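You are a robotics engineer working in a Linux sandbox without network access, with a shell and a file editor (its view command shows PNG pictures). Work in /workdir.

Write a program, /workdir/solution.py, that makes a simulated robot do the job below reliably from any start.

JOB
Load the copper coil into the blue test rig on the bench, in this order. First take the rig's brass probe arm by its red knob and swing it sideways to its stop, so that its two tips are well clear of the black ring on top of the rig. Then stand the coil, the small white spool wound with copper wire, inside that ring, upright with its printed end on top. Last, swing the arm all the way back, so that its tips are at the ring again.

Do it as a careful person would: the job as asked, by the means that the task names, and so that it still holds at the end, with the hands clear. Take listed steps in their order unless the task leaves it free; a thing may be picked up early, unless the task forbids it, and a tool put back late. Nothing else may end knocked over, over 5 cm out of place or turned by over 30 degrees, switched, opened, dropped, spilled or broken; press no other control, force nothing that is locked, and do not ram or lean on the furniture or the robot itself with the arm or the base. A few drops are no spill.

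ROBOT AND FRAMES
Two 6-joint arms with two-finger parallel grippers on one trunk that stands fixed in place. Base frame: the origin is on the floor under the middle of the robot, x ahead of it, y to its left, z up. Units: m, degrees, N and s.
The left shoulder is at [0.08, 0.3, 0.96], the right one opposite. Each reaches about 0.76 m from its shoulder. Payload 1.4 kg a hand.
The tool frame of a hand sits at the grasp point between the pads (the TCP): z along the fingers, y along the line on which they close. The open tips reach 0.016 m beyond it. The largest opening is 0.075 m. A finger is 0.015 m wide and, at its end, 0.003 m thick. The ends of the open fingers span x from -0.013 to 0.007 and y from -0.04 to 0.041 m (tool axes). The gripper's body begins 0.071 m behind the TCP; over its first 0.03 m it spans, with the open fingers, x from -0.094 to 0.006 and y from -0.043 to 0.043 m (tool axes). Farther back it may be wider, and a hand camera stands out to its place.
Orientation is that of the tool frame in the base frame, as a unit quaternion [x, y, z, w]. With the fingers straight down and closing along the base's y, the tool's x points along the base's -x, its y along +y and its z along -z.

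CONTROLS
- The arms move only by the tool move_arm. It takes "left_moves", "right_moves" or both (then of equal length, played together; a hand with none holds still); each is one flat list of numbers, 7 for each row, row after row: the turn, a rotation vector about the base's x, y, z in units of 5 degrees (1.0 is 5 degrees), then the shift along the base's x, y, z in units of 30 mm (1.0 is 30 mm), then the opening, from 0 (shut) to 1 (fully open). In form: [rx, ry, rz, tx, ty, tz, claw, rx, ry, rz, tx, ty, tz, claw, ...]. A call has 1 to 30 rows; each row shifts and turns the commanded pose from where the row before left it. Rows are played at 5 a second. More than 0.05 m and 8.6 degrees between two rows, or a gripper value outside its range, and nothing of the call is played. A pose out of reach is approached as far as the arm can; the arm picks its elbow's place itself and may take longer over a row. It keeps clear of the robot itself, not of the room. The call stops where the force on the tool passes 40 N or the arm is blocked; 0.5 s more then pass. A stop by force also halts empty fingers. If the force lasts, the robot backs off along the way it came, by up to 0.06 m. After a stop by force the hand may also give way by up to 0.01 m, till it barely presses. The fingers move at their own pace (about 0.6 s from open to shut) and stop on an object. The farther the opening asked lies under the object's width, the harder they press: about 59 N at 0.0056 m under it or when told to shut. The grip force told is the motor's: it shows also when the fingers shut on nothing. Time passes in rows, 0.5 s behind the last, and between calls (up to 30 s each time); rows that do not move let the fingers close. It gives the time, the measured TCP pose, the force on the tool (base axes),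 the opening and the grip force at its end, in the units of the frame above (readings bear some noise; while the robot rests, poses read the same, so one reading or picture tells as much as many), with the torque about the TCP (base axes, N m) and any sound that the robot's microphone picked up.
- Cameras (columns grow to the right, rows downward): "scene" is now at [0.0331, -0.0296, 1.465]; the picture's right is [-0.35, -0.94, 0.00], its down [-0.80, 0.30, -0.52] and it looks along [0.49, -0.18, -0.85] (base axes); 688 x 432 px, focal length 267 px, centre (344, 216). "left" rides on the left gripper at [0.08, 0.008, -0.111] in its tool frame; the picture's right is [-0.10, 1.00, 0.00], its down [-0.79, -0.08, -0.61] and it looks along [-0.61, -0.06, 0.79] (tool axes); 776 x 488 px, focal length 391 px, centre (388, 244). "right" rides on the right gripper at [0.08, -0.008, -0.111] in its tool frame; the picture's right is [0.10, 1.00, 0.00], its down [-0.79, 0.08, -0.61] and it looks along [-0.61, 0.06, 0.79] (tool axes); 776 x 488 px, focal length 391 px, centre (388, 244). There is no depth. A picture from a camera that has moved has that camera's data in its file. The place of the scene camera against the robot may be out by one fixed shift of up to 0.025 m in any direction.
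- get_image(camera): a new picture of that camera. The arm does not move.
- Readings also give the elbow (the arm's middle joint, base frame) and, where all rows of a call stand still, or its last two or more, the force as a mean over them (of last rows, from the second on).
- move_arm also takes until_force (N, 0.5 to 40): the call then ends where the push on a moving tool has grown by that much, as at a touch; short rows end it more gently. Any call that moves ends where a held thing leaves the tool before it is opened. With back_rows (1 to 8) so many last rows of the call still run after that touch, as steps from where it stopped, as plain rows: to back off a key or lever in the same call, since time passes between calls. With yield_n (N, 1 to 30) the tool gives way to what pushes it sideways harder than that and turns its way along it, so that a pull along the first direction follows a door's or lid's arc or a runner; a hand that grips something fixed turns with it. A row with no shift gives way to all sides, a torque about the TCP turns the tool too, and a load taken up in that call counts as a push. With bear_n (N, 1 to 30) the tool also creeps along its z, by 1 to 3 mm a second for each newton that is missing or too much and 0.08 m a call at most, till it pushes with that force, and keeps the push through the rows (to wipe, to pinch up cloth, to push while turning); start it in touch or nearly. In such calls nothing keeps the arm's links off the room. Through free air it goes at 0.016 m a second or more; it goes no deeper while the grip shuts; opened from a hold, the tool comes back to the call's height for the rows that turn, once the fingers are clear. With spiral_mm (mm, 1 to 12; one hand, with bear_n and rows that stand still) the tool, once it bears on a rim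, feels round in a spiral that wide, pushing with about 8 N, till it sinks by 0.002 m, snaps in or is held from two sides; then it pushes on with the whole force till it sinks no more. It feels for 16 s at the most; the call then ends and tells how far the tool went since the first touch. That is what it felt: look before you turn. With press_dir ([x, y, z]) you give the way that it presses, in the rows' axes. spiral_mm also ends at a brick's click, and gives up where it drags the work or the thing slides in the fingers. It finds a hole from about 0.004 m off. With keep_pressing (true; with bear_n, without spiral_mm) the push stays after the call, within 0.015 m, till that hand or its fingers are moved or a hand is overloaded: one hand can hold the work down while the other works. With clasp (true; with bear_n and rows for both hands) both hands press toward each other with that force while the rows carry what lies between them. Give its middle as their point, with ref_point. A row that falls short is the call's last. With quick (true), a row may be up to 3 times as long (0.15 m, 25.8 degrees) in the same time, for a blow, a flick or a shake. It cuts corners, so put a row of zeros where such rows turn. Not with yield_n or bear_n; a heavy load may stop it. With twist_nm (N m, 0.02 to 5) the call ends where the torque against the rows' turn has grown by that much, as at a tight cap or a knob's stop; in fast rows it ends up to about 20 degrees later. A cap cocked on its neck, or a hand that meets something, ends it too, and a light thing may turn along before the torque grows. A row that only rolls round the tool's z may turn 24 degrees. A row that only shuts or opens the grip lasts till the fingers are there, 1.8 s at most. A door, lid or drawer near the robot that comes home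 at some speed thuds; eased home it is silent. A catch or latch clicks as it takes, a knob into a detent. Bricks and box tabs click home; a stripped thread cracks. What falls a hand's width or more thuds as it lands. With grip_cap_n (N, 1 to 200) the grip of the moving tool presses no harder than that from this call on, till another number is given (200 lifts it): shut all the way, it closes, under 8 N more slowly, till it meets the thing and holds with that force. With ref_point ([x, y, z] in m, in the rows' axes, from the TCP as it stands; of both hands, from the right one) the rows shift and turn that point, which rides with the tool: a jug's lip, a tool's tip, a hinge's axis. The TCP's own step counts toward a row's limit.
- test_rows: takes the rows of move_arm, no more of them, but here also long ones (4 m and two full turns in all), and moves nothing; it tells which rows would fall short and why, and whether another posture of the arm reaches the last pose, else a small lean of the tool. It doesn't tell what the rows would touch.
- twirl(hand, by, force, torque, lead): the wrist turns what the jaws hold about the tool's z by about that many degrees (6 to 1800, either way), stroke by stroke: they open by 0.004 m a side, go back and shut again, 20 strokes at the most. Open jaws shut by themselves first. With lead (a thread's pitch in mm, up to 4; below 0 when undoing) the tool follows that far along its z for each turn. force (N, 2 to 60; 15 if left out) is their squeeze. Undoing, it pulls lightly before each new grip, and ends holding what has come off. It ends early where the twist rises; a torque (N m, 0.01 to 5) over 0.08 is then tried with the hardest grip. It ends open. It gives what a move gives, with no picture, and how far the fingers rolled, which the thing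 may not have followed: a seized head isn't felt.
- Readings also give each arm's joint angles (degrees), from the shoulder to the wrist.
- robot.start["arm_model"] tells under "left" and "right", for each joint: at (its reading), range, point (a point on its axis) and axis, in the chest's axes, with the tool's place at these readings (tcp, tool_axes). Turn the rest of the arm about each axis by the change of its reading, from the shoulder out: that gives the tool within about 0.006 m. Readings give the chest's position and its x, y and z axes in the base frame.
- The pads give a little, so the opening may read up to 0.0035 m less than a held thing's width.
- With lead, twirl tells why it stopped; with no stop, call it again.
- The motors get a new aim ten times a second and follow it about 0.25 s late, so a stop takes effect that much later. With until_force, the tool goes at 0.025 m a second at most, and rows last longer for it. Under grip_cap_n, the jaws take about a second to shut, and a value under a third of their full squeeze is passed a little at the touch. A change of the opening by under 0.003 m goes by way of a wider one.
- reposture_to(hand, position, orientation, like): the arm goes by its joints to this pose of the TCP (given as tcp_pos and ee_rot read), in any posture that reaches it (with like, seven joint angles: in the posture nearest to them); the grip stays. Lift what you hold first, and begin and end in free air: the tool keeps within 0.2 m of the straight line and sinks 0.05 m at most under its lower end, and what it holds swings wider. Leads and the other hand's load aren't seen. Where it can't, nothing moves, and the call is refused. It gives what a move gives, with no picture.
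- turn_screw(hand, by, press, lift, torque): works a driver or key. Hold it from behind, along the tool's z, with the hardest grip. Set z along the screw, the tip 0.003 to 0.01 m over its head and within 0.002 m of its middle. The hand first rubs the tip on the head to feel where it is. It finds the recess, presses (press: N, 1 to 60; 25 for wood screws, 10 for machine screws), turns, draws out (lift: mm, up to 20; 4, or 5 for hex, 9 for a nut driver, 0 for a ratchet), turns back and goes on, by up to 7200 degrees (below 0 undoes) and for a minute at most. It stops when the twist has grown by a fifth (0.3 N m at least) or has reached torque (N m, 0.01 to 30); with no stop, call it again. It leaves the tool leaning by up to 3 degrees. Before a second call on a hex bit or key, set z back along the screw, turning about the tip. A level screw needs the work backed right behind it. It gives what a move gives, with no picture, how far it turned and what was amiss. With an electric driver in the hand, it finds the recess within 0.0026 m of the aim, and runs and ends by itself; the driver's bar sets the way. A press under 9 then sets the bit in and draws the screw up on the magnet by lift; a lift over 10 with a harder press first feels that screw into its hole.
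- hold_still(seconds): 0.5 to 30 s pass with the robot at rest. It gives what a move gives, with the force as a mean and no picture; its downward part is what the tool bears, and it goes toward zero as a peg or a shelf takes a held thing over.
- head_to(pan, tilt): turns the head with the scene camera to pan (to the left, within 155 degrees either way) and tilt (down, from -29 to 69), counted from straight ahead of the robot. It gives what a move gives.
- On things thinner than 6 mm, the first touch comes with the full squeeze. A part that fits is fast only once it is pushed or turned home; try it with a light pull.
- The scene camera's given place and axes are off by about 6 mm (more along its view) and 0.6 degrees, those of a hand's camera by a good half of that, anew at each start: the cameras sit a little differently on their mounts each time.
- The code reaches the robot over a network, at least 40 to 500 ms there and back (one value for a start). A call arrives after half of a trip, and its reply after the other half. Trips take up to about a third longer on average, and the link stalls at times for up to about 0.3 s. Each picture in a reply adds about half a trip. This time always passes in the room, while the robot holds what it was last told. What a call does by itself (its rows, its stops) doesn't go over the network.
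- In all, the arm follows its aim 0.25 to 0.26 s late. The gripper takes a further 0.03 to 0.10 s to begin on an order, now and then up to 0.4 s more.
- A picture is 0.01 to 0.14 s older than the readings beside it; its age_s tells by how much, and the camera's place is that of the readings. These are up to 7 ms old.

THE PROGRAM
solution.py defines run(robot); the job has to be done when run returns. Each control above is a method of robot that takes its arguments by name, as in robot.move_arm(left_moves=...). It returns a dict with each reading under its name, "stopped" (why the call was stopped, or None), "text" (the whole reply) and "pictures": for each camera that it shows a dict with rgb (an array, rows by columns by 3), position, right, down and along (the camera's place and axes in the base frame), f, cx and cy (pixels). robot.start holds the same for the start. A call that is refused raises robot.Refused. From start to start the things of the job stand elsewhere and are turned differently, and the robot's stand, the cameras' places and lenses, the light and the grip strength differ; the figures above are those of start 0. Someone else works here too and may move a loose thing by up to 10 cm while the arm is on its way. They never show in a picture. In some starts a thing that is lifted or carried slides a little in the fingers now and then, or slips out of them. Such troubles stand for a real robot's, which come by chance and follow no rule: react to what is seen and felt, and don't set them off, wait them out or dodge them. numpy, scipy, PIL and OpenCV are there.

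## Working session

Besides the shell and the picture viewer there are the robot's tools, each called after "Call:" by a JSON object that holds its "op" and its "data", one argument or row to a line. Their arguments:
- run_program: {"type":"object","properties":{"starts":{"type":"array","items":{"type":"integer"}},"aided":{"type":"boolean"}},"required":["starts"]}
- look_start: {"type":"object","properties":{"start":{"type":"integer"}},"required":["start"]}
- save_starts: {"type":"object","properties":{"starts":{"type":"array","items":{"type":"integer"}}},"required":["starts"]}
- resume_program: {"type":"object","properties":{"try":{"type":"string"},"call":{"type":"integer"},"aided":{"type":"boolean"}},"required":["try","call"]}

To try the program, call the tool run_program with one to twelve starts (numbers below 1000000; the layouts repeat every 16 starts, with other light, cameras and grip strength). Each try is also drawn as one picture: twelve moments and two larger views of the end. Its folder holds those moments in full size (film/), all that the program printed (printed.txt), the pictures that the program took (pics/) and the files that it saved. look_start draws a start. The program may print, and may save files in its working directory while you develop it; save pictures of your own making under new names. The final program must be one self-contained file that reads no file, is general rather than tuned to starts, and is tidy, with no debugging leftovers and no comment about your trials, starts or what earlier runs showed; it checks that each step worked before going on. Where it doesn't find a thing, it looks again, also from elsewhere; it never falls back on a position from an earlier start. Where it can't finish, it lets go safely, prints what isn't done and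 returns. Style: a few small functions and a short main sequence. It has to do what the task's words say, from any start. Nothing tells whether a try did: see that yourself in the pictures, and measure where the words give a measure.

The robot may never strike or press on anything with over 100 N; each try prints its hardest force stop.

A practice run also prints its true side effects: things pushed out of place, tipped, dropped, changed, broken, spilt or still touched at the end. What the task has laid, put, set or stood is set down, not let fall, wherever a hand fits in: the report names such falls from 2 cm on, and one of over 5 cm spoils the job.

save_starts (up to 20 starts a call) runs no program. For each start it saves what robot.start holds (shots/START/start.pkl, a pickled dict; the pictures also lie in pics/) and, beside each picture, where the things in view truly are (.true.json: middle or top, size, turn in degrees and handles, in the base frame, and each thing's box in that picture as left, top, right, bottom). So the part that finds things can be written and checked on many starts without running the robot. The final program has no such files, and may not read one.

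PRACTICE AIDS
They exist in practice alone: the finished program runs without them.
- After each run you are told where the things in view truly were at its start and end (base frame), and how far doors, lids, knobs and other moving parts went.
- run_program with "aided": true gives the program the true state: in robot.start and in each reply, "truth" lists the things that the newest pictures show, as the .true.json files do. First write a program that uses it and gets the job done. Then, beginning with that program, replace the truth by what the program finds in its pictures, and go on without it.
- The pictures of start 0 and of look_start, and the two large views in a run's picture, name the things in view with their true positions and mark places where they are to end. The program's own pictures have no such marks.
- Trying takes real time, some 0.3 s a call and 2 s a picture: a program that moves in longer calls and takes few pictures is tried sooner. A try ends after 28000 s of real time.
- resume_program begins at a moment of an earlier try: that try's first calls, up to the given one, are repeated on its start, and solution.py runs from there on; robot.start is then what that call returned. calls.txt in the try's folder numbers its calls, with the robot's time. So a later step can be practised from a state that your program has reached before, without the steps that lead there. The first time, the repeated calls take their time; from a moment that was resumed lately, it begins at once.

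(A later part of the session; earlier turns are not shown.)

```bash
cd /workdir; cat dev/core.py
```

```text
"""Load the copper coil into the test rig: swing the probe arm clear, stand the coil in the ring, swing it back.

The scene camera finds things roughly. The hand cameras then fit each thing's outline and guide the last
centimetres, since the arms' readings are off by some millimetres and degrees. Units: m, degrees, N.
"""
import cv2
import numpy as np
from scipy.spatial import ConvexHull, KDTree
from scipy.spatial.transform import Rotation

UP = np.array([0.0, 0.0, 1.0])
STILL = np.zeros(3)
CELL = 0.002

# The bench, the rig and the coil. Places on the rig count from the middle of the ring's floor.
BENCH_Z, RIG_Z, BAR_Z, KNOB_Z = 0.86, 0.935, 0.968, 0.978
RIG_CORNERS = np.array([[-0.12, -0.13], [0.12, 0.1]])
RIG_CONTROLS = np.array([[-140, -60, -40], [-140, -80, -40], [-146, -103, -50], [-146, -117, -50]]) / 1000
RING_INNER, RING_OUTER, RING_HEIGHT = 0.046, 0.058, 0.012
KNOB_HALF, KNOB_TO_PIVOT, ARM_TRAVEL = np.array([0.01, 0.01, 0.012]), 0.1, 60.0
COIL_RADIUS, COIL_HALF, FLANGE, WINDING = 0.028, 0.014, 0.003, 0.021

# One side of the open hand, in tool axes: the end of a finger, and the points that stand out farthest.
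FINGER_END = np.array([[6, 37.5, 14], [6, 39.5, 13.5], [-5, 37.5, 15], [-27, 37.5, -9], [6, 44, -13]]) / 1000
HAND_EDGE = np.array([[6, 40, 14], [-5, 40, 15], [-27, 43, -9], [-45, 46, -28], [6, 46, -9], [6, 54, -30],
                      [6, 62, -50], [92, 15, -100], [92, 15, -125]]) / 1000
MAX_OPENING = 0.075


class Trouble(Exception):
    """A step did not work out."""


# ---------------------------------------------------------------- geometry

def ahead(yaw):
    return np.array([np.cos(np.radians(yaw)), np.sin(np.radians(yaw)), 0.0])


def bearing(vector):
    return np.degrees(np.arctan2(vector[1], vector[0]))


def turned(yaw):
    return Rotation.from_euler("z", yaw, degrees=True)


def attitude(yaw, lean):
    """A hand that closes level, faces toward yaw and leans its fingers forward from straight down."""
    return Rotation.from_euler("ZY", [yaw, 180 - lean], degrees=True)


def within(places, centre, radius):
    return np.linalg.norm((places - centre)[..., :2], axis=-1) < radius


def drum(radius, low, high):
    return np.array([radius * ahead(yaw) + z * UP for z in (low, high) for yaw in np.arange(0, 360, 7.5)])


def bevelled_block(half, bevel):
    signs = np.array([[x, y, z] for x in (-1, 1) for y in (-1, 1) for z in (-1, 1)])
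    return np.vstack([signs * (half - bevel * (1 - axis)) for axis in np.eye(3)])


# ---------------------------------------------------------------- pictures

def take_picture(robot, camera, shift):
    """A picture whose camera's place is corrected by shift, with its log brightness per colour as tone."""
    pic = robot.get_image(camera=camera)["pictures"][camera]
    rgb = cv2.GaussianBlur(pic["rgb"].astype(np.float32) / 255, (0, 0), 0.7)
    return dict(pic, position=pic["position"] + shift, smooth=rgb, tone=np.log(rgb + 0.08))


def project(pic, points):
    seen = (points - pic["position"]) @ np.array([pic["right"], pic["down"], pic["along"]]).T
    pixels = pic["f"] * seen[..., :2] / np.maximum(seen[..., 2:], 1e-3) + [pic["cx"] - 0.5, pic["cy"] - 0.5]
    return pixels.astype(np.float32)


def sample(image, pixels):
    return cv2.remap(image, pixels, None, cv2.INTER_LINEAR, borderMode=cv2.BORDER_REPLICATE)


def ramp(x, low, high):
    return np.clip((x - low) / (high - low), 0, 1)


# ---------------------------------------------------------------- the hand cameras

def outline(pic, solid, count=60):
    """Evenly spaced points on the outline of a convex solid, and their outward normals in the picture."""
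    pixels = project(pic, solid)
    start = ConvexHull(pixels).vertices
    end = np.roll(start, -1)
    edges = pixels[end] - pixels[start]
    lengths = np.linalg.norm(edges, axis=1)
    at = np.interp(np.linspace(0, lengths.sum(), count, endpoint=False),
                   np.r_[0, lengths.cumsum()], np.arange(len(start) + 1))
    i, part = at.astype(int), (at % 1)[:, None]
    normals = (edges / lengths[:, None])[i, ::-1] * np.float32([1, -1])
    return solid[start[i]] * (1 - part) + solid[end[i]] * part, normals


def tilts(poses):
    return Rotation.from_rotvec(poses[..., 3:] @ np.eye(3)[:2])


def match(pic, parts, poses, gap):
    """For each pose (x, y, z and two tilts), how clearly each part's image drops across that part's outline."""
    first, turns, score = tilts(poses[0]), tilts(poses).as_matrix().transpose(0, 2, 1), 0
    for solid, image in parts:
        points, normals = outline(pic, first.apply(solid) + poses[0, :3])
        pixels = project(pic, first.inv().apply(points - poses[0, :3]) @ turns + poses[:, None, :3])
        image = cv2.GaussianBlur(image, (0, 0), gap / 2)
        drop = sample(image, pixels - gap * normals) - sample(image, pixels + gap * normals)
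        score += np.tanh(np.maximum(drop, 0)).mean(axis=1) / len(parts)
    return score


def search(pic, parts, middle, scale, first_gap):
    """The best score and pose near middle, by a random search that narrows round its best poses."""
    rng = np.random.default_rng(0)
    poses = np.vstack([middle, rng.normal(middle, scale, (8000, 5))])
    for gap in np.geomspace(first_gap, 1.5, 14).tolist():
        score = match(pic, parts, poses, gap) - 0.005 * (((poses - middle) / scale) ** 2).sum(axis=1)
        best = poses[np.argsort(-score)[:40]]
        ray = best[0, :3] - pic["position"]
        noise = rng.normal(0, 0.6 * gap / pic["f"], (800, 6))
        steps = np.c_[noise[:, :3] * np.linalg.norm(ray) + 4 * noise[:, 5:] * ray, 40 * scale[3:] * noise[:, 3:5]]
        poses = np.vstack([best, np.tile(best, (20, 1)) + steps])
    return score.max(), best[:10].mean(axis=0)


def fit(pic, parts, guess, spread, tilt, least, name):
    """The place and tilt of a thing, given about how far it may be off guess and how far it may be tilted."""
    middle, scale = np.r_[guess, 0, 0], np.r_[[spread] * 3, [np.radians(tilt)] * 2]
    score, pose = max((search(pic, parts, middle, scale, gap) for gap in (9, 4)), key=lambda found: found[0])
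    if score < least:
        raise Trouble(f"the hand camera does not see the {name}")
    return pose[:3], tilts(pose)


def see_knob(pic, guess, yaw, spread):
    red, green, _ = cv2.split(pic["tone"])
    parts = [(turned(yaw).apply(bevelled_block(KNOB_HALF, 0.003)), 2 * (red - green))]
    return fit(pic, parts, guess, spread, 0.5, 0.45, "knob")[0]


def see_coil(pic, guess, spread):
    red, _, blue = cv2.split(pic["tone"])
    parts = [(drum(COIL_RADIUS, COIL_HALF - FLANGE, COIL_HALF), 2 * blue),
             (drum(COIL_RADIUS, -COIL_HALF, FLANGE - COIL_HALF), 2 * blue),
             (drum(WINDING, FLANGE - COIL_HALF, FLANGE), 2.5 * (red - blue))]
    return fit(pic, parts, guess, spread, 4, 0.35, "coil")


def see_winding(pic, guess, spread):
    """The coil seen from the side, where its ends are edge-on and only the copper between them stands out."""
    red, _, blue = cv2.split(pic["tone"])
    inner, toward = COIL_HALF - FLANGE, bearing(pic["position"] - guess)
    brim = [COIL_RADIUS * ahead(toward + side) + inner * UP for side in (-40, 40)]
    parts = [(np.vstack([drum(WINDING, -inner, -inner), brim]), 1.5 * (red - 2 * blue))]
    return fit(pic, parts, guess, spread, 6, 0.55, "coil's winding")


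def see_ring(pic, guess, spread):
    blue = 4 * pic["tone"][..., 2]
    parts = [(drum(RING_OUTER, 0, RING_HEIGHT), -blue),
             (drum(RING_INNER, RING_HEIGHT, RING_HEIGHT), blue), (drum(RING_INNER, 0, 0), blue)]
    return fit(pic, parts, guess, spread, 3, 0.3, "ring")


def see_leads(pic, coil, tilt):
    """The yaw of the coil's two wire leads, which lie square to the side of its top that bears the print."""
    sides = np.array([ahead(yaw) for yaw in range(0, 360, 3)])
    top = sides[:, None] * np.arange(0.011, 0.0235, 0.0005)[:, None] + COIL_HALF * UP
    tone = sample(pic["tone"][..., 1], project(pic, coil + top @ tilt.as_matrix().T))
    ink = np.abs(tone - cv2.medianBlur(tone, 5)).mean(axis=1) @ sides / len(sides)
    print("INK", np.linalg.norm(ink), bearing(ink) + 84)
    return bearing(ink) + 84


# ---------------------------------------------------------------- the scene camera

def colours(pic):
    """Maps from 0 to 1 of the rig's blue, the knob's red and the arm's brass, with the palest parts taken as grey."""
    palest = pic["smooth"].min(axis=2)
    grey = np.median(pic["smooth"][palest > np.percentile(palest, 80)], axis=0)
    rgb = pic["smooth"] * (grey.mean() / grey)
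    r, g, b = cv2.split(rgb / (rgb.max(axis=2, keepdims=True) + 0.1))
    return dict(blue=ramp(b - r, 0.08, 0.22), red=ramp(r - g - 1.7 * np.maximum(g - b, 0), 0.1, 0.45),
                brass=ramp(g - b, 0.1, 0.3) * ramp(r - g, -0.06, 0))


def plan_view(pic, image, z):
    """A grid of places on the level z, and the image as seen there from straight above."""
    x, y = np.meshgrid(np.arange(0.15, 0.85, CELL), np.arange(-0.6, 0.6, CELL), indexing="ij")
    places = np.dstack([x, y, np.full_like(x, z)])
    return places, sample(image, project(pic, places))


def band(view, inner, outer):
    """The mean of a plan view between two radii round each place."""
    steps = np.arange(-40, 41) * CELL
    radius = np.hypot(steps, steps[:, None])
    kernel = ((radius >= inner) & (radius <= outer)).astype(np.float32)
    return cv2.filter2D(view, -1, kernel / kernel.sum())


def peak(places, score, least, name):
    if score.max() < least:
        raise Trouble(f"the scene camera does not see the {name}")
    return places.reshape(-1, 3)[score.argmax()]


class Scene:
    """What the head camera sees. shift is what a hand camera has shown its places to be off by."""

    def __init__(self, robot):
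        self.robot, self.shift, self.rig_yaw = robot, np.zeros(3), 0.0
        self.pic = self.ring = None

    def survey(self, find):
        """Take a picture and return what find makes of it; the head turns elsewhere until the things are seen."""
        for pan, tilt in ((0, 52), (15, 45), (-15, 60)):
            self.robot.head_to(pan=pan, tilt=tilt)
            pic = take_picture(self.robot, "scene", self.shift)
            self.pic = dict(pic, **colours(pic))
            try:
                self.ring = self.find_ring()
                return find()
            except Trouble as trouble:
                failure = trouble
        raise failure

    def on_rig(self, places, margin=0.0):
        local = ((places - self.ring) @ turned(self.rig_yaw).as_matrix())[..., :2]
        return ((local > RIG_CORNERS[0] - margin) & (local < RIG_CORNERS[1] + margin)).all(axis=-1)

    def find_ring(self):
        """The middle of the ring's floor: a dark band with blue inside and outside."""
        places, tone = plan_view(self.pic, self.pic["tone"][..., 2], RIG_Z + 0.005)
        _, blue = plan_view(self.pic, self.pic["blue"], RIG_Z + 0.005)
        contrast = np.minimum(band(tone, 0.03, 0.038), band(tone, 0.066, 0.072)) - band(tone, 0.047, 0.056)
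        return peak(places, contrast * band(blue, 0.066, 0.072), 0.25, "ring") - 0.005 * UP

    def find_arm(self):
        """The red knob, and the yaw of the brass bar from the knob toward the tips."""
        places, red = plan_view(self.pic, self.pic["red"], KNOB_Z)
        _, brass = plan_view(self.pic, self.pic["brass"], KNOB_Z)
        score = band(red, 0, 0.012) * (band(brass, 0.02, 0.04) > 0.02) * within(places, self.ring, 0.25)
        knob = peak(places, score, 0.4, "knob")
        rays = np.array([ahead(yaw) for yaw in range(-60, 120)])[:, None] * np.arange(0.02, 0.22, CELL)[:, None]
        score = sample(self.pic["brass"], project(self.pic, knob - (KNOB_Z - BAR_Z) * UP + rays)).mean(axis=1)
        yaw = bearing(peak(rays[:, -1], score, 0.2, "probe arm"))
        places, brass = plan_view(self.pic, self.pic["brass"], BAR_Z)
        along, across = (places - knob) @ ahead(yaw), (places - knob) @ ahead(yaw + 90)
        bar = (brass > 0.2) & (abs(along - 0.12) < 0.1) & (abs(across) < 0.014)
        return knob, yaw + np.degrees(np.polyfit(along[bar], across[bar], 1)[0])

    def find_coil(self):
        """The middle of the coil, on the bench or on the rig: a white disc with nothing white round it."""
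        levels = []
        for floor in (BENCH_Z, RIG_Z):
            places, pale = plan_view(self.pic, self.pic["tone"].min(axis=2), floor + 2 * COIL_HALF)
            white = ramp(pale - np.median(pale[within(places, self.ring, 0.25)]), 0.35, 0.65)
            score = band(white, 0.008, 0.026) - 2 * band(white, 0.036, 0.046)
            possible = (self.on_rig(places) == (floor == RIG_Z)) & within(places, self.ring, 0.45)
            levels.append((places, score * possible))
        places, scores = map(np.array, zip(*levels))
        return peak(places, scores, 0.55, "coil") - COIL_HALF * UP

    def clutter(self, coil):
        """Points that the rig fills, or other things may fill, on the surface that the coil stands on."""
        floor = coil[2] - COIL_HALF
        places, tone = plan_view(self.pic, self.pic["tone"], floor)
        rig, heights = self.on_rig(places), np.arange(0.01, 0.075, 0.01)[:, None, None]
        surface = rig if floor > BENCH_Z + 0.01 else within(places, self.ring, 0.28) & ~rig
        bare = np.abs(tone - np.median(tone[surface], axis=0)).max(axis=2) < 0.4
        hidden = places[~bare & (bare.mean(axis=1, keepdims=True) > 0.3) & within(places, coil, 0.2)]
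        rays = hidden + heights * (self.pic["position"] - hidden) / (self.pic["position"][2] - floor)
        known = within(rays[:3], coil, 0.042).any(axis=0) | self.on_rig(rays, 0.02).any(axis=0)
        body = places[rig & within(places, coil, 0.2)] * [1, 1, 0] + (BENCH_Z + heights) * UP
        controls = self.ring + turned(self.rig_yaw).apply(RIG_CONTROLS)
        return np.vstack([*rays[:, ~known], *body, controls])


# ---------------------------------------------------------------- the hands

class Hand:
    def __init__(self, robot, side):
        self.robot, self.side, self.reading = robot, side, robot.start
        self.opening, self.camera_shift = 1.0, np.zeros(3)
        self.shoulder = np.add(robot.start["chest position"], robot.start["arm_model"][side]["point"][0])

    @property
    def position(self):
        return np.array(self.reading[self.side + "_tcp_pos"])

    @property
    def rotation(self):
        return Rotation.from_quat(self.reading[self.side + "_ee_rot"])

    def holds(self, width, slack=0.002):
        return self.opening == 0 and -0.005 < self.reading[self.side + "_grip_width"] - width < slack

    def reach_to(self, place):
        return np.linalg.norm((place - self.shoulder)[:2])

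    def play(self, turn, shift, count, **options):
        """Turn (a rotation vector) and shift the hand in so many even rows."""
        row = [*(turn / (5 * count)), *(shift / (0.03 * count)), self.opening]
        self.reading = self.robot.move_arm(**{self.side + "_moves": [float(x) for x in row] * count}, **options)
        if self.reading["stopped"]:
            raise Trouble(f"the {self.side} hand was stopped: {self.reading['stopped']}")

    def move(self, place, rotation=None, step=0.03, tolerance=0.012):
        """Go straight to a pose and make up for what the soft joints leave over; back off if something is in the way."""
        rotation = rotation or self.rotation
        for correction in range(4):
            shift, turn = place - self.position, (rotation * self.rotation.inv()).as_rotvec(degrees=True)
            count = int(np.clip(np.ceil(max(np.linalg.norm(shift), np.linalg.norm(turn) / 200) / step), 1, 30))
            self.play(turn, shift, count)
            miss = np.linalg.norm(place - self.position)
            if miss < tolerance:
                return
            if correction and miss > tolerance + 0.008:
                self.play(-turn, -shift, count)
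                raise Trouble(f"the {self.side} hand does not get to its place")

    def grip(self, opening, force=30):
        self.opening = opening / MAX_OPENING
        self.play(STILL, STILL, 2, grip_cap_n=force)

    def look(self):
        return take_picture(self.robot, self.side, self.rotation.apply(self.camera_shift))

    def park(self):
        """Rise clear of the bench, then wait beside it with open fingers, out of the scene camera's view."""
        fingers = self.rotation.apply(UP)
        rise = max(1.03 - self.position[2], 0)
        if fingers[2] < -0.97:
            self.move(self.position + rise * UP, attitude(0, 15))
        elif rise:
            self.move(self.position + rise * (UP - 0.2 * ahead(bearing(fingers))), tolerance=0.02)
        self.opening = 1.0
        self.move(np.array([0.33, 1.2 * self.shoulder[1], 1.12]), attitude(0, 50), tolerance=0.02)

    def calibrate(self):
        """Find where the camera sits on this hand, from its picture of the open fingers against the wall."""
        self.park()
        pic = self.look()
        parts = [(self.rotation.apply(FINGER_END * [1, side, 1]), -1.5 * pic["tone"][..., 1]) for side in (-1, 1)]
        seen, _ = fit(pic, parts, self.position, 0.004, 0.2, 0.2, "fingers")
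        self.camera_shift += self.rotation.inv().apply(self.position - seen)


# ---------------------------------------------------------------- the probe arm

def take_knob(hand, knob, yaw):
    rotation = attitude(yaw, 45)
    hand.move(knob - 0.04 * ahead(yaw) + 0.065 * UP, rotation)
    knob = see_knob(hand.look(), knob, yaw, 0.018)
    hand.move(knob - 0.01 * ahead(yaw) + 0.038 * UP, rotation, tolerance=0.006)
    for _ in range(3):
        knob = see_knob(hand.look(), knob, yaw, 0.006)
        if np.linalg.norm(knob - hand.position) < 0.005:
            break
        hand.move(knob, rotation, step=0.012, tolerance=0.003)
    hand.grip(0, force=15)
    if not hand.holds(2 * KNOB_HALF[1], slack=0.005):
        raise Trouble("the fingers missed the knob")


def swing_arm(hand, scene, goal, way):
    """Swing the probe arm by its knob, to the left (way 1) or right (-1), against its stop at the yaw goal."""
    knob, yaw = scene.survey(scene.find_arm)
    try:
        take_knob(hand, knob, yaw)
        scene.shift += (hand.position - knob) * [1, 1, 0]
        pivot = KNOB_TO_PIVOT * ahead(yaw)
        hand.play((goal - yaw) * UP, STILL, int(abs(goal - yaw) / 3) + 1, ref_point=pivot.tolist())
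        before, onward = hand.position, ahead(goal - 90 * way)
        hand.play(STILL, 0.012 * onward, 4)
        at_stop = (hand.position - before) @ onward < 0.008
        hand.play(STILL, -0.01 * onward, 2)
    finally:
        hand.grip(MAX_OPENING)
        hand.park()
    _, yaw = scene.survey(scene.find_arm)
    if not at_stop or abs(goal - yaw) > 2.5:
        raise Trouble("the probe arm is not at its stop")


# ---------------------------------------------------------------- the coil

def grasp_place(coil, yaw):
    return coil + 0.006 * UP - 0.003 * ahead(yaw)


def grasp_yaw(hand, coil, leads, clutter, lean, failed):
    """A yaw within reach that keeps the fingers off the leads and the hand away from other things."""
    others, edge = KDTree(clutter), np.vstack([HAND_EDGE, HAND_EDGE * [1, -1, 1]])
    straight, freedom = bearing(coil - hand.shoulder), np.clip(300 * (0.72 - hand.reach_to(coil)), 10, 75)

    def cost(yaw):
        gaps, _ = others.query(grasp_place(coil, yaw) + attitude(yaw, lean).apply(edge))
        crowding = (ramp(gaps, 0.025, 0.004) ** 3).sum()
        on_leads = ramp(abs((yaw - leads) % 180 - 90), 45, 25) ** 3 + ramp(abs((yaw - leads) % 180 - 90), 28, 20) * 3
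        return crowding + on_leads + sum(ramp(abs(yaw - bad), 25, 0) for bad in failed) + 1e-4 * (yaw - straight / 3) ** 2

    yaws = np.arange(max(straight - freedom, -60), min(straight + freedom, 60), 2)
    print("COST", [(int(y), round(float(cost(y)), 1)) for y in yaws[::4]])
    return min(yaws, key=cost)


def pick_coil(hand, scene, coil, lean, failed):
    """Grip the coil deep from above, looking again on the way down in case it has been shifted."""
    clutter = scene.clutter(coil) - coil
    view = coil - 0.03 * ahead(0) + 0.11 * UP
    hand.move(view + 0.04 * UP, attitude(0, 30))
    hand.move(view, attitude(0, 25))
    pic = hand.look()
    coil, tilt = see_coil(pic, coil, 0.015)
    yaw = grasp_yaw(hand, coil, see_leads(pic, coil, tilt), clutter + coil, lean, failed)
    rotation = attitude(yaw, lean)
    for height, see, leeway in ((0.052, see_coil, 0.025), (0.037, see_coil, 0.012), (0.024, see_winding, 0.008)):
        hand.move(grasp_place(coil, yaw) + height * UP, rotation, step=0.35 * height, tolerance=0.13 * height)
        before, (coil, _) = coil, see(hand.look(), coil, leeway / 2)
        if np.linalg.norm(coil - before) > leeway:
            raise Trouble("the coil has moved")
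    failed.append(yaw)
    hand.move(grasp_place(coil, yaw), rotation, step=0.012, tolerance=0.0025)
    hand.grip(0, force=35)
    if not hand.holds(2 * COIL_RADIUS):
        raise Trouble("the fingers missed the coil")
    failed.clear()


def lower_into_ring(hand, ring, yaw, rotation):
    """Line the held coil up with the ring, both seen in the same picture, and set it down."""
    for height, spread in ((0.028, 0.012), (0.018, 0.006), (0.001, 0.006)):
        if not hand.holds(2 * COIL_RADIUS):
            raise Trouble("the coil has left the fingers")
        pic = hand.look()
        coil, _ = see_winding(pic, hand.position - grasp_place(STILL, yaw), 0.006)
        ring, tilt = see_ring(pic, ring, spread)
        goal = ring + tilt.apply((COIL_HALF + height) * UP)
        hand.move(hand.position + goal - coil, rotation, step=0.01, tolerance=0.003)
    hand.play(STILL, -0.005 * UP, 2)


def place_coil(hand, scene, lean):
    """Carry the held coil in over the rig's front and into the ring; if that fails, take it back the same way."""
    yaw = np.clip(bearing(scene.ring - hand.shoulder), scene.rig_yaw - 30, scene.rig_yaw + 15)
    rotation, over_ring = attitude(yaw, lean), scene.ring + 0.06 * UP
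    route = [(np.r_[hand.position[:2], over_ring[2]] - 0.015 * ahead(scene.rig_yaw), hand.rotation),
             (over_ring - 0.16 * ahead(min(yaw, scene.rig_yaw)), rotation),
             (over_ring - 0.06 * ahead(yaw), rotation)]
    way_back = [(hand.position, hand.rotation)]
    try:
        for pose in route:
            hand.move(*pose, step=0.02)
            way_back.insert(0, pose)
        way_back.insert(0, (over_ring, rotation))
        lower_into_ring(hand, scene.ring, yaw, rotation)
    except Trouble:
        for pose in way_back if hand.holds(2 * COIL_RADIUS) else []:
            hand.move(*pose, step=0.02, tolerance=0.005)
        raise


def load_coil(hands, scene, failed):
    coil = scene.survey(scene.find_coil)
    hand = min(hands, key=lambda h: max(h.reach_to(scene.ring), h.reach_to(coil) + 0.05) - 0.01 * (h.side == "left"))
    lean = max(45, 50 + 200 * (hand.reach_to(scene.ring) - 0.618))
    try:
        pick_coil(hand, scene, coil, lean, failed)
        place_coil(hand, scene, lean)
    finally:
        hand.grip(0.068)
        hand.park()
    if np.linalg.norm(scene.survey(scene.find_coil) - scene.ring - COIL_HALF * UP) > 0.016:
        raise Trouble("the coil is not in the ring")


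# ---------------------------------------------------------------- the job

def attempt(step, *arguments, tries=10):
    for left in reversed(range(tries)):
        try:
            return step(*arguments)
        except Trouble as trouble:
            if not left:
                raise
            print(f"Trying again: {trouble}.")


def run(robot):
    hands = _, right = Hand(robot, "left"), Hand(robot, "right")
    scene = Scene(robot)
    to_do = ["swing the probe arm clear", "stand the coil in the ring", "swing the probe arm back"]
    try:
        for hand in hands:
            attempt(hand.calibrate)
        _, shut = scene.survey(scene.find_arm)
        scene.rig_yaw = shut - ARM_TRAVEL
        attempt(swing_arm, right, scene, scene.rig_yaw, -1)
        to_do.pop(0)
        attempt(load_coil, hands, scene, [])
        to_do.pop(0)
        attempt(swing_arm, right, scene, shut, 1)
    except (Trouble, robot.Refused) as trouble:
        print(f"Gave up: {trouble}. Not done: {', '.join(to_do)}.")
```

```bash
cd /workdir; cat dev/wrap.py; echo ------; cat dev/kin.py; echo ------; cat dev/t13.py; echo -----; cat dev/sum.py; echo ----; cat dev/ov.py; ls runs; ls dev
```

```text
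# ================= development logging only =================
import pickle as _pk, traceback as _tb, builtins as _bi
_L=open('dev.txt','w'); _FITS=[]; _T={}
def _log(*a): _bi.print(*a,file=_L); _L.flush()
def print(*a):
    _log('PRINT',*a)
    if not str(a[0]).isupper(): _bi.print(*a)
def _r(v,k=1000): return np.round(np.array(v)*k).astype(int).tolist()
def _tr():
    c=_T.get('inductor coil'); a=_T.get('driver test rig contact arm')
    return (f" | {_r(c['centre'])} t{c.get('tilt')} y{c.get('yaw')}" if c else '')+(f" a{a['now']:.0f}" if a else '')
class _R:
    def __init__(s,r): s.r=r; s.start=r.start; s.Refused=r.Refused; s.n=0
    def __getattr__(s,name):
        def call(**k):
            out=getattr(s.r,name)(**k); s.n+=1
            for t in out.get('truth',[]): _T[t['name']]=t
            if name=='move_arm':
                h='left' if 'left_moves' in k else 'right'; R=Rotation.from_quat(out[h+'_ee_rot']); z=R.apply([0,0,1]); y=R.apply([0,1,0])
                ex=[l for l in out['text'].split('\n') if not l.startswith(('time','left_','right_','chest','head pan')) and 'joints allow' not in l]
                _log(f"{s.n} t={out['time']} {h[0]} n={len(k[h+'_moves'])//7} p={_r(out[h+'_tcp_pos'])} yaw={np.degrees(np.arctan2(-y[0],y[1])):.0f} lean={np.degrees(np.arccos(min(1,-z[2]))):.0f} F={_r(out[h+'_ft_force'],1)} w={out[h+'_grip_width']}"+_tr(),*ex)
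            _T['n']=s.n
            return out
        return call
_fit=fit; _search=search; _S=[0]
def search(*a):
    s=_search(*a); _S[0]=max(_S[0],s[0]); return s
def fit(pic,parts,guess,spread,tilt,least,name,*a,**k):
    _S[0]=-9
    c,R=_fit(pic,parts,guess,spread,tilt,-1,name,*a,**k)
    _log(f"   FIT {name} #{len(_FITS)} at={_r(c)} d={_r(c-guess)} tilt={_r(R.as_rotvec(degrees=True)[:2],1)} score={_S[0]:.2f}"+_tr())
    _FITS.append(dict(name=name,pic={k:pic[k] for k in('position','right','down','along','f','cx','cy')},jpg=cv2.imencode('.png',pic['rgb'])[1],solids=[p[0] for p in parts],guess=guess,spread=spread,c=c,rv=R.as_rotvec(),score=_S[0],call=_T.get('n'),truth=dict(_T)))
    if _S[0]<least: raise Trouble(f"the hand camera does not see the {name}")
    return c,R
_peak=peak
def peak(places,score,least,name):
    p=places.reshape(-1,3)[score.argmax()]; sec=np.where(within(places,p,.06),-9,score).max()
    _log(f"   PEAK {name} at={_r(p)} score={score.max():.2f} second={sec:.2f}"+_tr())
    return _peak(places,score,least,name)
_fa=Scene.find_arm
def _fa2(s):
    o=_fa(s); _log(f"   ARMYAW {o[1]:.1f}"); return o
Scene.find_arm=_fa2
_run=run
def run(robot):
    try: _run(_R(robot))
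    except Exception: _log(_tb.format_exc()); raise
    finally: _pk.dump(_FITS,open('fits.pkl','wb'))
------
import numpy as np, pickle
from scipy.spatial.transform import Rotation as Rot
from scipy.optimize import least_squares
d=pickle.load(open('/workdir/shots/0/start.pkl','rb'))
M=d['arm_model']
def fk(hand,q,pts=False):
    m=M[hand]; R=np.eye(3); t=np.zeros(3); P=[]
    for a,p,ax,qq in zip(m['at'],m['point'],m['axis'],q):
        p=np.array(p); ax=np.array(ax,float)
        P.append(R@p+t+[0,0,.96])
        if not ax.any(): continue
        Rj=Rot.from_rotvec(ax/np.linalg.norm(ax)*np.radians(qq-a)).as_matrix()
        t=t+R@(p-Rj@p); R=R@Rj
    out=(R@np.array(m['tcp'])+t+[0,0,.96], R@np.array(m['tool_axes']).T)
    return out+(P,) if pts else out
def ori(yaw,lean):
    return (Rot.from_euler('z',yaw,degrees=True)*Rot.from_euler('y',180-lean,degrees=True)).as_matrix()
def ik(hand,p,R,q0=None):
    m=M[hand]; rg=np.array(m['range']); idx=[0,1,3,4,5,6]
    def f(x):
        q=np.zeros(7); q[idx]=x
        pp,RR=fk(hand,q)
        return np.r_[pp-p,0.2*Rot.from_matrix(RR@R.T).as_rotvec()]
    best=None
    for x0 in ([0,30,60,40,90,0],[20,40,50,30,90,80],[20,40,50,30,90,-80]):
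        r=least_squares(f,x0,bounds=(rg[idx,0],rg[idx,1]),x_scale=50)
        if best is None or r.cost<best.cost: best=r
        if r.cost<1e-8: break
    return best.x,np.linalg.norm(best.fun)
if __name__=='__main__':
    for hand,p in (('left',[.6,0,.965]),('left',[.6,-.05,.965]),('left',[.55,-.05,.965])):
        print(hand,p)
        for lean in (-60,-45,-30,30,40,45,50,55):
            s=''
            for yaw in range(-180,180,15):
                q,e=ik(hand,np.array(p),ori(yaw,lean))
                if e<1e-3: s+=f' {yaw}:{q[2]:.0f}'
            print('  lean',lean,s)
------
import sys; sys.path.insert(0,'/workdir/dev')
import pickle, glob, cv2, numpy as np, time, core
from core import *
def mkpic(f):
    rgb=cv2.imdecode(f['jpg'],1); s=cv2.GaussianBlur(rgb.astype(np.float32)/255,(0,0),0.7)
    return dict(f['pic'],rgb=rgb,smooth=s,tone=np.log(s+0.08))
def allfits(pat,names):
    for p in sorted(glob.glob(f'/workdir/runs/{pat}/fits.pkl')):
        for i,f in enumerate(pickle.load(open(p,'rb'))):
            if f['name'] in names and 'spread' in f: yield p.split('/')[-2]+f'#{i}',f
CFG={}
def fit2(pic, parts, guess, spread, tilt, least, name):
    c=CFG; rng = np.random.default_rng(c['seed'])
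    middle, scale = np.r_[guess, 0, 0], np.r_[[spread] * 3, [np.radians(tilt)] * 2]
    poses = np.vstack([middle, rng.normal(middle, scale, (8000, 5))])
    for gap in np.geomspace(9, 1.5, c['n']).tolist():
        score = match(pic, parts, poses, gap) - 0.005 * (((poses - middle) / scale) ** 2).sum(axis=1)
        best = poses[np.argsort(-score)[:40]]
        ray = best[0, :3] - pic["position"]
        noise = rng.normal(0, 0.6 * gap / pic["f"], (800, 6))
        steps = np.c_[noise[:, :3] * np.linalg.norm(ray) + 4 * noise[:, 5:] * ray, 0.7 * tilt * noise[:, 3:5]]
        if c.get('de'):
            steps = steps*c['de'][0] + c['de'][1]*(rng.choice(best,800)-rng.choice(best,800))
        poses = np.vstack([best, np.tile(best, (20, 1)) + steps])
    pose = best[:10].mean(axis=0); CFG['score']=score.max()
    return pose[:3], tilts(pose)
if __name__=='__main__':
    core.fit=fit2
    cfgs=[dict(n=14),dict(n=24),dict(n=14,de=(.7,.8)),dict(n=24,de=(.5,.8))]
    out=[]; T=np.zeros(len(cfgs))
    for lab,f in allfits('009_*',('coil',)):
        if f['score']<.3: continue
        pic=mkpic(f); row=[]
        for k,c in enumerate(cfgs):
            for seed in (0,1):
                CFG.clear(); CFG.update(c,seed=seed); t=time.time()
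                p,R=core.see_coil(pic,f['guess'],f['spread']); T[k]+=time.time()-t; row.append(np.r_[p,R.as_rotvec(degrees=True)[:2],CFG['score']])
        row=np.array(row); b=row[row[:,5].argmax()]; e=np.linalg.norm(row[:,:3]-b[:3],axis=1)*1000; out.append(e)
        if e.max()>2.5: print(lab,e.round(),row[:,5].round(2),b[3:5].round())
    out=np.array(out); print(len(out),out.mean(0).round(2),out.max(0).round(1),T/len(out)/2)
-----
import sys,glob,re
for d in sorted(glob.glob(f'/workdir/runs/{int(sys.argv[1]):03d}_*')):
    t=open(d+'/dev.txt').read()
    sc=lambda n:[float(x) for x in re.findall(rf'FIT {n} #.*?score=([-\d.]+)',t)]
    mm=lambda v:f'{min(v):.2f}' if v else '-'
    print(d.split('/')[-1],'min fit: fing',mm(sc('fingers')),'knob',mm(sc('knob')),'coil',sorted(sc('coil'))[:3],'wind',mm(sc("coil's winding")),'ring',mm(sc('ring')),
      'ink',[round(float(x),4) for x in re.findall(r'INK (\S+)',t)],'yaw',re.findall(r'ARMYAW (\S+)',t)[::2],'Fmax',max(sum(int(v)**2 for v in f.split(','))**.5//1 for f in re.findall(r'F=\[([^]]*)\]',t)))
----
import sys; sys.path.insert(0,'/workdir/dev')
import pickle, cv2, numpy as np
from core import project, outline, Rotation
from PIL import Image, ImageDraw
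def overlay(f,half=(200,150),scale=1.0):
    im=cv2.imdecode(f['jpg'],1).copy(); pic=f['pic']; R=Rotation.from_rotvec(f['rv'])
    for s in f['solids']:
        p,n=outline(pic,R.apply(s)+f['c'],120)
        for u,v in project(pic,p):
            if 0<=u<im.shape[1]-1 and 0<=v<im.shape[0]-1: im[int(round(v)),int(round(u))]=(0,255,0)
    u,v=project(pic,f['c']).round().astype(int); u=np.clip(u,half[0],im.shape[1]-half[0]); v=np.clip(v,half[1],im.shape[0]-half[1])
    im=im[v-half[1]:v+half[1],u-half[0]:u+half[0]][::-1,::-1]
    return Image.fromarray(im.copy()).resize((int(2*half[0]*scale),int(2*half[1]*scale)),Image.LANCZOS)
def sheet(items,out,cols=4,half=(200,150),scale=1.0):
    w,h=int(2*half[0]*scale),int(2*half[1]*scale); W=Image.new('RGB',(w*cols,h*((len(items)+cols-1)//cols)))
    for i,(lab,f) in enumerate(items):
        im=overlay(f,half,scale); ImageDraw.Draw(im).text((3,3),f"{lab} {f['name']} {f['score']:.2f}",fill=(255,255,0)); W.paste(im,((i%cols)*w,(i//cols)*h))
    W.save(out)
if __name__=='__main__':
    items=[]
    for a in sys.argv[2:]:
        r,ids=a.split(':'); import glob
        F=pickle.load(open(glob.glob('/workdir/runs/%03d_start%s/fits.pkl'%(int(r.split('.')[0]),r.split('.')[1] if '.' in r else '*'))[0],'rb'))
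        ids=range(len(F)) if ids=='all' else [i for i,f in enumerate(F) if f['name']==ids] if ids.isalpha() else map(int,ids.split(','))
        items+=[(f'{r}#{i}',F[i]) for i in ids]
    sheet(items,sys.argv[1])
002_start0
003_start0
004_start0
005_start0
006_start0
007_start0
008_start0
008_start1
008_start4
008_start9
009_start11
009_start2
009_start3
009_start5
009_start6
009_start7
009_start8
009_start9
010_start10
010_start12
010_start13
010_start14
010_start15
010_start22
010_start5
010_start6
011_start100
011_start101
011_start102
011_start103
011_start104
011_start105
011_start106
011_start107
011_start108
011_start110
011_start111
011_start13
common.py
core.py
core_v1.py
data.py
e1.py
e2.py
kin.py
mont.py
ov.py
sh.py
sum.py
t1.py
t10.py
t11.py
t12.py
t13.py
t14.py
t15.py
t16.py
t17.py
t2.py
t3.py
t4.py
t5.py
t6.py
t7.py
t8.py
t9.py
vis.py
wrap.py
```

```bash
cd /workdir; ls runs/011_start106 runs/011_start106/film; cat runs/011_start106/dev.txt | cut -c1-200 | sed -n 25,110p; cat runs/011_start106/printed.txt
```

```text
runs/011_start106:
calls.txt
dev.txt
film
film.png
fits.pkl
pics
printed.txt
solution.py

runs/011_start106/film:
00_0s.png
01_12s.png
02_22s.png
03_42s.png
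04_45s.png
05_64s.png
06_70s.png
07_93s.png
08_104s.png
09_117s.png
10_134s.png
11_144s.png
21 t=27.7 r n=2 p=[557, -89, 967] yaw=60 lean=45 F=[-2, 0, 0] w=0.0204 | [370, 140, 874] t0 y165.0 a59
22 t=32.6 r n=21 p=[510, -12, 968] yaw=-0 lean=45 F=[-8, -11, 0] w=0.0207 | [370, 140, 874] t0 y165.0 a-0
23 t=34.1 r n=4 p=[510, -12, 968] yaw=-2 lean=45 F=[-5, -10, 0] w=0.0204 | [370, 140, 874] t0 y165.0 a-0
24 t=35.2 r n=2 p=[510, -12, 968] yaw=-2 lean=45 F=[5, 4, 5] w=0.0204 | [370, 140, 874] t0 y165.0 a-0
25 t=36.6 r n=2 p=[508, -3, 966] yaw=-1 lean=45 F=[0, 1, 0] w=0.075 | [370, 140, 874] t0 y165.0 a-0
26 t=38.1 r n=3 p=[497, -2, 1016] yaw=-1 lean=44 F=[-4, -5, -4] w=0.075 | [370, 140, 874] t0 y165.0 a-0
27 t=41.6 r n=14 p=[328, -359, 1125] yaw=-0 lean=50 F=[0, 2, -3] w=0.075 | [370, 140, 874] t0 y165.0 a-0
   PEAK ring at=[602, 106, 940] score=0.78 second=0.16 | [370, 140, 874] t0 y165.0 a-0
   PEAK knob at=[504, -4, 978] score=0.96 second=0.00 | [370, 140, 874] t0 y165.0 a-0
   PEAK probe arm at=[218, 4, 0] score=0.35 second=0.00 | [370, 140, 874] t0 y165.0 a-0
   ARMYAW 0.1
   PEAK ring at=[602, 106, 940] score=0.79 second=0.17 | [370, 140, 874] t0 y165.0 a-0
   PEAK coil at=[372, 144, 888] score=0.96 second=0.08 | [370, 140, 874] t0 y165.0 a-0
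32 t=47.4 l n=8 p=[340, 145, 1022] yaw=-0 lean=30 F=[-3, 3, -3] w=0.075 | [370, 140, 874] t0 y165.0 a-0
33 t=48.5 l n=2 p=[344, 143, 989] yaw=-0 lean=26 F=[0, -1, 2] w=0.075 | [370, 140, 874] t0 y165.0 a-0
   FIT coil #6 at=[378, 135, 880] d=[6, -9, 6] tilt=[-1, -2] score=0.48 | [370, 140, 874] t0 y165.0 a-0
PRINT INK 0.007082388690000935 163.87155102871947
PRINT COST [(-60, 2.8), (-52, 2.3), (-44, 2.1), (-36, 2.0), (-28, 1.6), (-20, 1.3), (-12, 0.7), (-4, 0.5), (4, 0.5), (12, 0.6), (20, 1.2), (28, 1.6), (36, 1.9), (44, 2.6)]
35 t=51.5 l n=6 p=[376, 136, 933] yaw=6 lean=44 F=[2, -1, 1] w=0.075 | [370, 140, 874] t0 y165.0 a-0
   FIT coil #7 at=[374, 132, 881] d=[-4, -3, 2] tilt=[-1, -2] score=0.42 | [370, 140, 874] t0 y165.0 a-0
37 t=53.6 l n=1 p=[370, 132, 924] yaw=6 lean=45 F=[3, -2, 1] w=0.075 | [370, 140, 874] t0 y165.0 a-0
   FIT coil #8 at=[374, 132, 882] d=[0, 0, 0] tilt=[-1, -3] score=0.47 | [370, 140, 874] t0 y165.0 a-0
39 t=55.8 l n=2 p=[371, 130, 917] yaw=6 lean=45 F=[0, 0, 2] w=0.075 | [370, 140, 874] t0 y165.0 a-0
40 t=56.7 l n=1 p=[371, 132, 910] yaw=6 lean=45 F=[0, 0, 2] w=0.075 | [370, 140, 874] t0 y165.0 a-0
   FIT coil's winding #9 at=[375, 133, 880] d=[1, 1, -1] tilt=[0, -5] score=0.86 | [370, 140, 874] t0 y165.0 a-0
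42 t=58.6 l n=3 p=[371, 133, 888] yaw=6 lean=45 F=[0, -2, 3] w=0.075 | [370, 140, 874] t0 y165.0 a-0
43 t=60.7 l n=2 p=[372, 133, 887] yaw=6 lean=45 F=[-1, 1, 2] w=0.0543 | [370, 139, 874] t0 y165.0 a-0
44 t=63.5 l n=6 p=[356, 135, 987] yaw=6 lean=44 F=[-1, 1, -2] w=0.0183 | [421, 67, 874] t180 y-74.0 a-0 stopped in row 6 (left hand): the held thing left the tool; the commanded pose is now the measur
45 t=65.0 l n=2 p=[356, 135, 987] yaw=6 lean=44 F=[0, 1, -1] w=0.0675 | [421, 67, 874] t180 y-74.0 a-0
46 t=66.0 l n=2 p=[346, 134, 1025] yaw=6 lean=44 F=[0, 2, -3] w=0.0675 | [421, 67, 874] t180 y-74.0 a-0
47 t=68.5 l n=9 p=[331, 360, 1124] yaw=0 lean=51 F=[1, 0, 0] w=0.075 | [421, 67, 874] t180 y-74.0 a-0
PRINT Trying again: the left hand was stopped: stopped in row 6 (left hand): the held thing left the tool; the commanded pose is now the measured one.
   PEAK ring at=[602, 106, 940] score=0.79 second=0.14 | [421, 67, 874] t180 y-74.0 a-0
   PEAK coil at=[420, 72, 888] score=0.93 second=0.08 | [421, 67, 874] t180 y-74.0 a-0
50 t=73.2 l n=11 p=[389, 72, 1027] yaw=-0 lean=30 F=[-4, 5, -4] w=0.075 | [421, 67, 874] t180 y-74.0 a-0
51 t=74.3 l n=2 p=[391, 72, 989] yaw=0 lean=26 F=[2, -2, 3] w=0.075 | [421, 67, 874] t180 y-74.0 a-0
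   FIT coil #10 at=[429, 61, 879] d=[9, -11, 5] tilt=[-1, -1] score=0.47 | [421, 67, 874] t180 y-74.0 a-0
PRINT INK 2.6534889878066404e-05 260.79801811236484
PRINT COST [(-60, 0.4), (-52, 1.9), (-44, 1.9), (-36, 2.8), (-28, 4.3), (-20, 4.0), (-12, 4.0), (-4, 4.0), (4, 4.0), (12, 3.6), (20, 0.6), (28, 0.5), (36, 1.9)]
53 t=79.8 l n=18 p=[427, 63, 936] yaw=-60 lean=45 F=[-1, 0, 2] w=0.075 | [421, 67, 874] t180 y-74.0 a-0
   FIT coil #11 at=[425, 59, 880] d=[-4, -2, 1] tilt=[0, -2] score=0.46 | [421, 67, 874] t180 y-74.0 a-0
55 t=82.0 l n=2 p=[424, 62, 924] yaw=-60 lean=45 F=[0, 0, 2] w=0.075 | [421, 67, 874] t180 y-74.0 a-0
   FIT coil #12 at=[423, 58, 880] d=[-2, -2, 0] tilt=[0, -2] score=0.50 | [421, 67, 874] t180 y-74.0 a-0
57 t=84.2 l n=2 p=[422, 61, 909] yaw=-60 lean=45 F=[1, -1, 2] w=0.075 | [421, 67, 874] t180 y-74.0 a-0
   FIT coil's winding #13 at=[424, 57, 880] d=[1, -1, 0] tilt=[-5, -3] score=0.83 | [421, 67, 874] t180 y-74.0 a-0
59 t=85.9 l n=2 p=[422, 60, 886] yaw=-60 lean=45 F=[-1, 1, 2] w=0.075 | [421, 67, 874] t180 y-74.0 a-0
60 t=87.8 l n=2 p=[420, 60, 883] yaw=-60 lean=45 F=[0, 1, 0] w=0.054 | [421, 67, 874] t180 y-74.0 a-0
61 t=89.7 l n=6 p=[404, 63, 980] yaw=-60 lean=43 F=[0, 1, -5] w=0.054 | [403, 69, 970] t177 y-74.0 a-0
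62 t=90.5 l n=1 p=[404, 61, 996] yaw=-60 lean=45 F=[4, -1, -1] w=0.054 | [404, 66, 985] t179 y-75.0 a-0
63 t=93.4 l n=11 p=[450, 156, 996] yaw=-20 lean=45 F=[2, -1, -1] w=0.054 | [448, 158, 985] t178 y-35.0 a-0
64 t=95.3 l n=6 p=[546, 127, 998] yaw=-19 lean=46 F=[-7, 2, -4] w=0.054 | [545, 129, 987] t178 y-34.0 a-0
   FIT coil's winding #14 at=[550, 125, 995] d=[1, -1, 3] tilt=[0, -4] score=0.88 | [545, 129, 987] t178 y-34.0 a-0
   FIT ring #15 at=[606, 97, 945] d=[4, -9, 10] tilt=[0, -2] score=0.50 | [545, 129, 987] t178 y-34.0 a-0
66 t=98.7 l n=7 p=[602, 101, 992] yaw=-19 lean=45 F=[-11, 5, -6] w=0.054 | [602, 106, 981] t179 y-34.0 a-0
67 t=99.5 l n=1 p=[602, 98, 992] yaw=-20 lean=45 F=[4, 0, 0] w=0.054 | [603, 103, 980] t179 y-34.0 a-0
   FIT coil's winding #16 at=[606, 95, 988] d=[1, -1, 3] tilt=[0, -3] score=0.89 | [603, 103, 980] t179 y-34.0 a-0
   FIT ring #17 at=[604, 93, 943] d=[-3, -4, -2] tilt=[0, -3] score=0.45 | [603, 103, 980] t179 y-34.0 a-0
69 t=101.8 l n=2 p=[596, 96, 965] yaw=-20 lean=43 F=[-4, 3, -4] w=0.054 | [597, 101, 953] t177 y-35.0 a-0
70 t=102.9 l n=2 p=[598, 95, 975] yaw=-20 lean=44 F=[-4, 2, -5] w=0.054 | [599, 100, 962] t178 y-34.0 a-0
71 t=103.8 l n=1 p=[600, 95, 980] yaw=-20 lean=45 F=[6, -2, -2] w=0.054 | [600, 100, 967] t179 y-34.0 a-0
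   FIT coil's winding #18 at=[604, 93, 976] d=[1, -2, 2] tilt=[0, -2] score=0.88 | [600, 100, 967] t179 y-34.0 a-0
   FIT ring #19 at=[603, 93, 944] d=[-1, 1, 1] tilt=[0, -2] score=0.51 | [600, 100, 967] t179 y-34.0 a-0
73 t=105.8 l n=2 p=[598, 96, 966] yaw=-20 lean=45 F=[8, -4, 0] w=0.054 | [599, 100, 954] t179 y-34.0 a-0
74 t=106.7 l n=1 p=[599, 96, 964] yaw=-20 lean=45 F=[6, -3, 0] w=0.054 | [599, 99, 952] t179 y-34.0 a-0
75 t=107.8 l n=2 p=[600, 95, 962] yaw=-20 lean=46 F=[7, -3, 0] w=0.054 | [600, 99, 949] t179 y-34.0 a-0
76 t=109.1 l n=2 p=[600, 95, 963] yaw=-20 lean=46 F=[2, 0, -1] w=0.0678 | [600, 99, 949] t180 y-34.0 a-0
77 t=110.3 l n=3 p=[592, 97, 1037] yaw=-20 lean=47 F=[-7, 2, -5] w=0.0678 | [600, 99, 949] t180 y-34.0 a-0
78 t=113.6 l n=13 p=[329, 362, 1126] yaw=0 lean=51 F=[1, -1, 0] w=0.075 | [600, 99, 949] t180 y-34.0 a-0
   PEAK ring at=[608, 108, 940] score=0.61 second=0.20 | [600, 99, 949] t180 y-34.0 a-0
   PEAK coil at=[604, 106, 963] score=0.99 second=0.08 | [600, 99, 949] t180 y-34.0 a-0
   PEAK ring at=[608, 108, 940] score=0.61 second=0.20 | [600, 99, 949] t180 y-34.0 a-0
   PEAK knob at=[504, -4, 978] score=0.96 second=0.00 | [600, 99, 949] t180 y-34.0 a-0
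   PEAK probe arm at=[218, 4, 0] score=0.35 second=0.04 | [600, 99, 949] t180 y-34.0 a-0
   ARMYAW 0.0
83 t=120.2 r n=13 p=[463, -5, 1046] yaw=1 lean=45 F=[-8, -8, -7] w=0.075 | [600, 99, 949] t180 y-34.0 a-0
   FIT knob #20 at=[510, -18, 972] d=[6, -14, -6] tilt=[0, 0] score=0.75 | [600, 99, 949] t180 y-34.0 a-0
85 t=121.8 r n=2 p=[501, -18, 1014] yaw=-0 lean=46 F=[0, 1, 2] w=0.075 | [600, 99, 949] t180 y-34.0 a-0
   FIT knob #21 at=[510, -19, 971] d=[0, 0, 0] tilt=[0, 0] score=0.70 | [600, 99, 949] t180 y-34.0 a-0
87 t=123.8 r n=4 p=[510, -18, 974] yaw=-0 lean=45 F=[0, 1, 1] w=0.075 | [600, 99, 949] t180 y-34.0 a-0
   FIT knob #22 at=[512, -15, 972] d=[2, 3, 0] tilt=[0, 0] score=0.71 | [600, 99, 949] t180 y-34.0 a-0
89 t=129.1 r n=2 p=[510, -18, 968] yaw=0 lean=45 F=[-3, -3, 0] w=0.021 | [600, 99, 949] t180 y-34.0 a2
90 t=133.8 r n=20 p=[558, -93, 967] yaw=62 lean=45 F=[-3, 2, 0] w=0.0201 | [600, 99, 949] t180 y-34.0 a59
91 t=135.3 r n=4 p=[560, -94, 967] yaw=62 lean=45 F=[-13, 1, 1] w=0.0204 | [600, 99, 949] t180 y-34.0 a60
92 t=136.3 r n=2 p=[559, -94, 967] yaw=62 lean=46 F=[7, 2, 3] w=0.0201 | [600, 99, 949] t180 y-34.0 a60
93 t=137.8 r n=2 p=[560, -103, 963] yaw=60 lean=44 F=[0, 0, 0] w=0.0744 | [600, 99, 949] t180 y-34.0 a60
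94 t=139.1 r n=3 p=[554, -118, 1028] yaw=60 lean=44 F=[-10, -1, -6] w=0.0744 | [600, 99, 949] t180 y-34.0 a60
Trying again: the left hand was stopped: stopped in row 6 (left hand): the held thing left the tool; the commanded pose is now the measured one.
```

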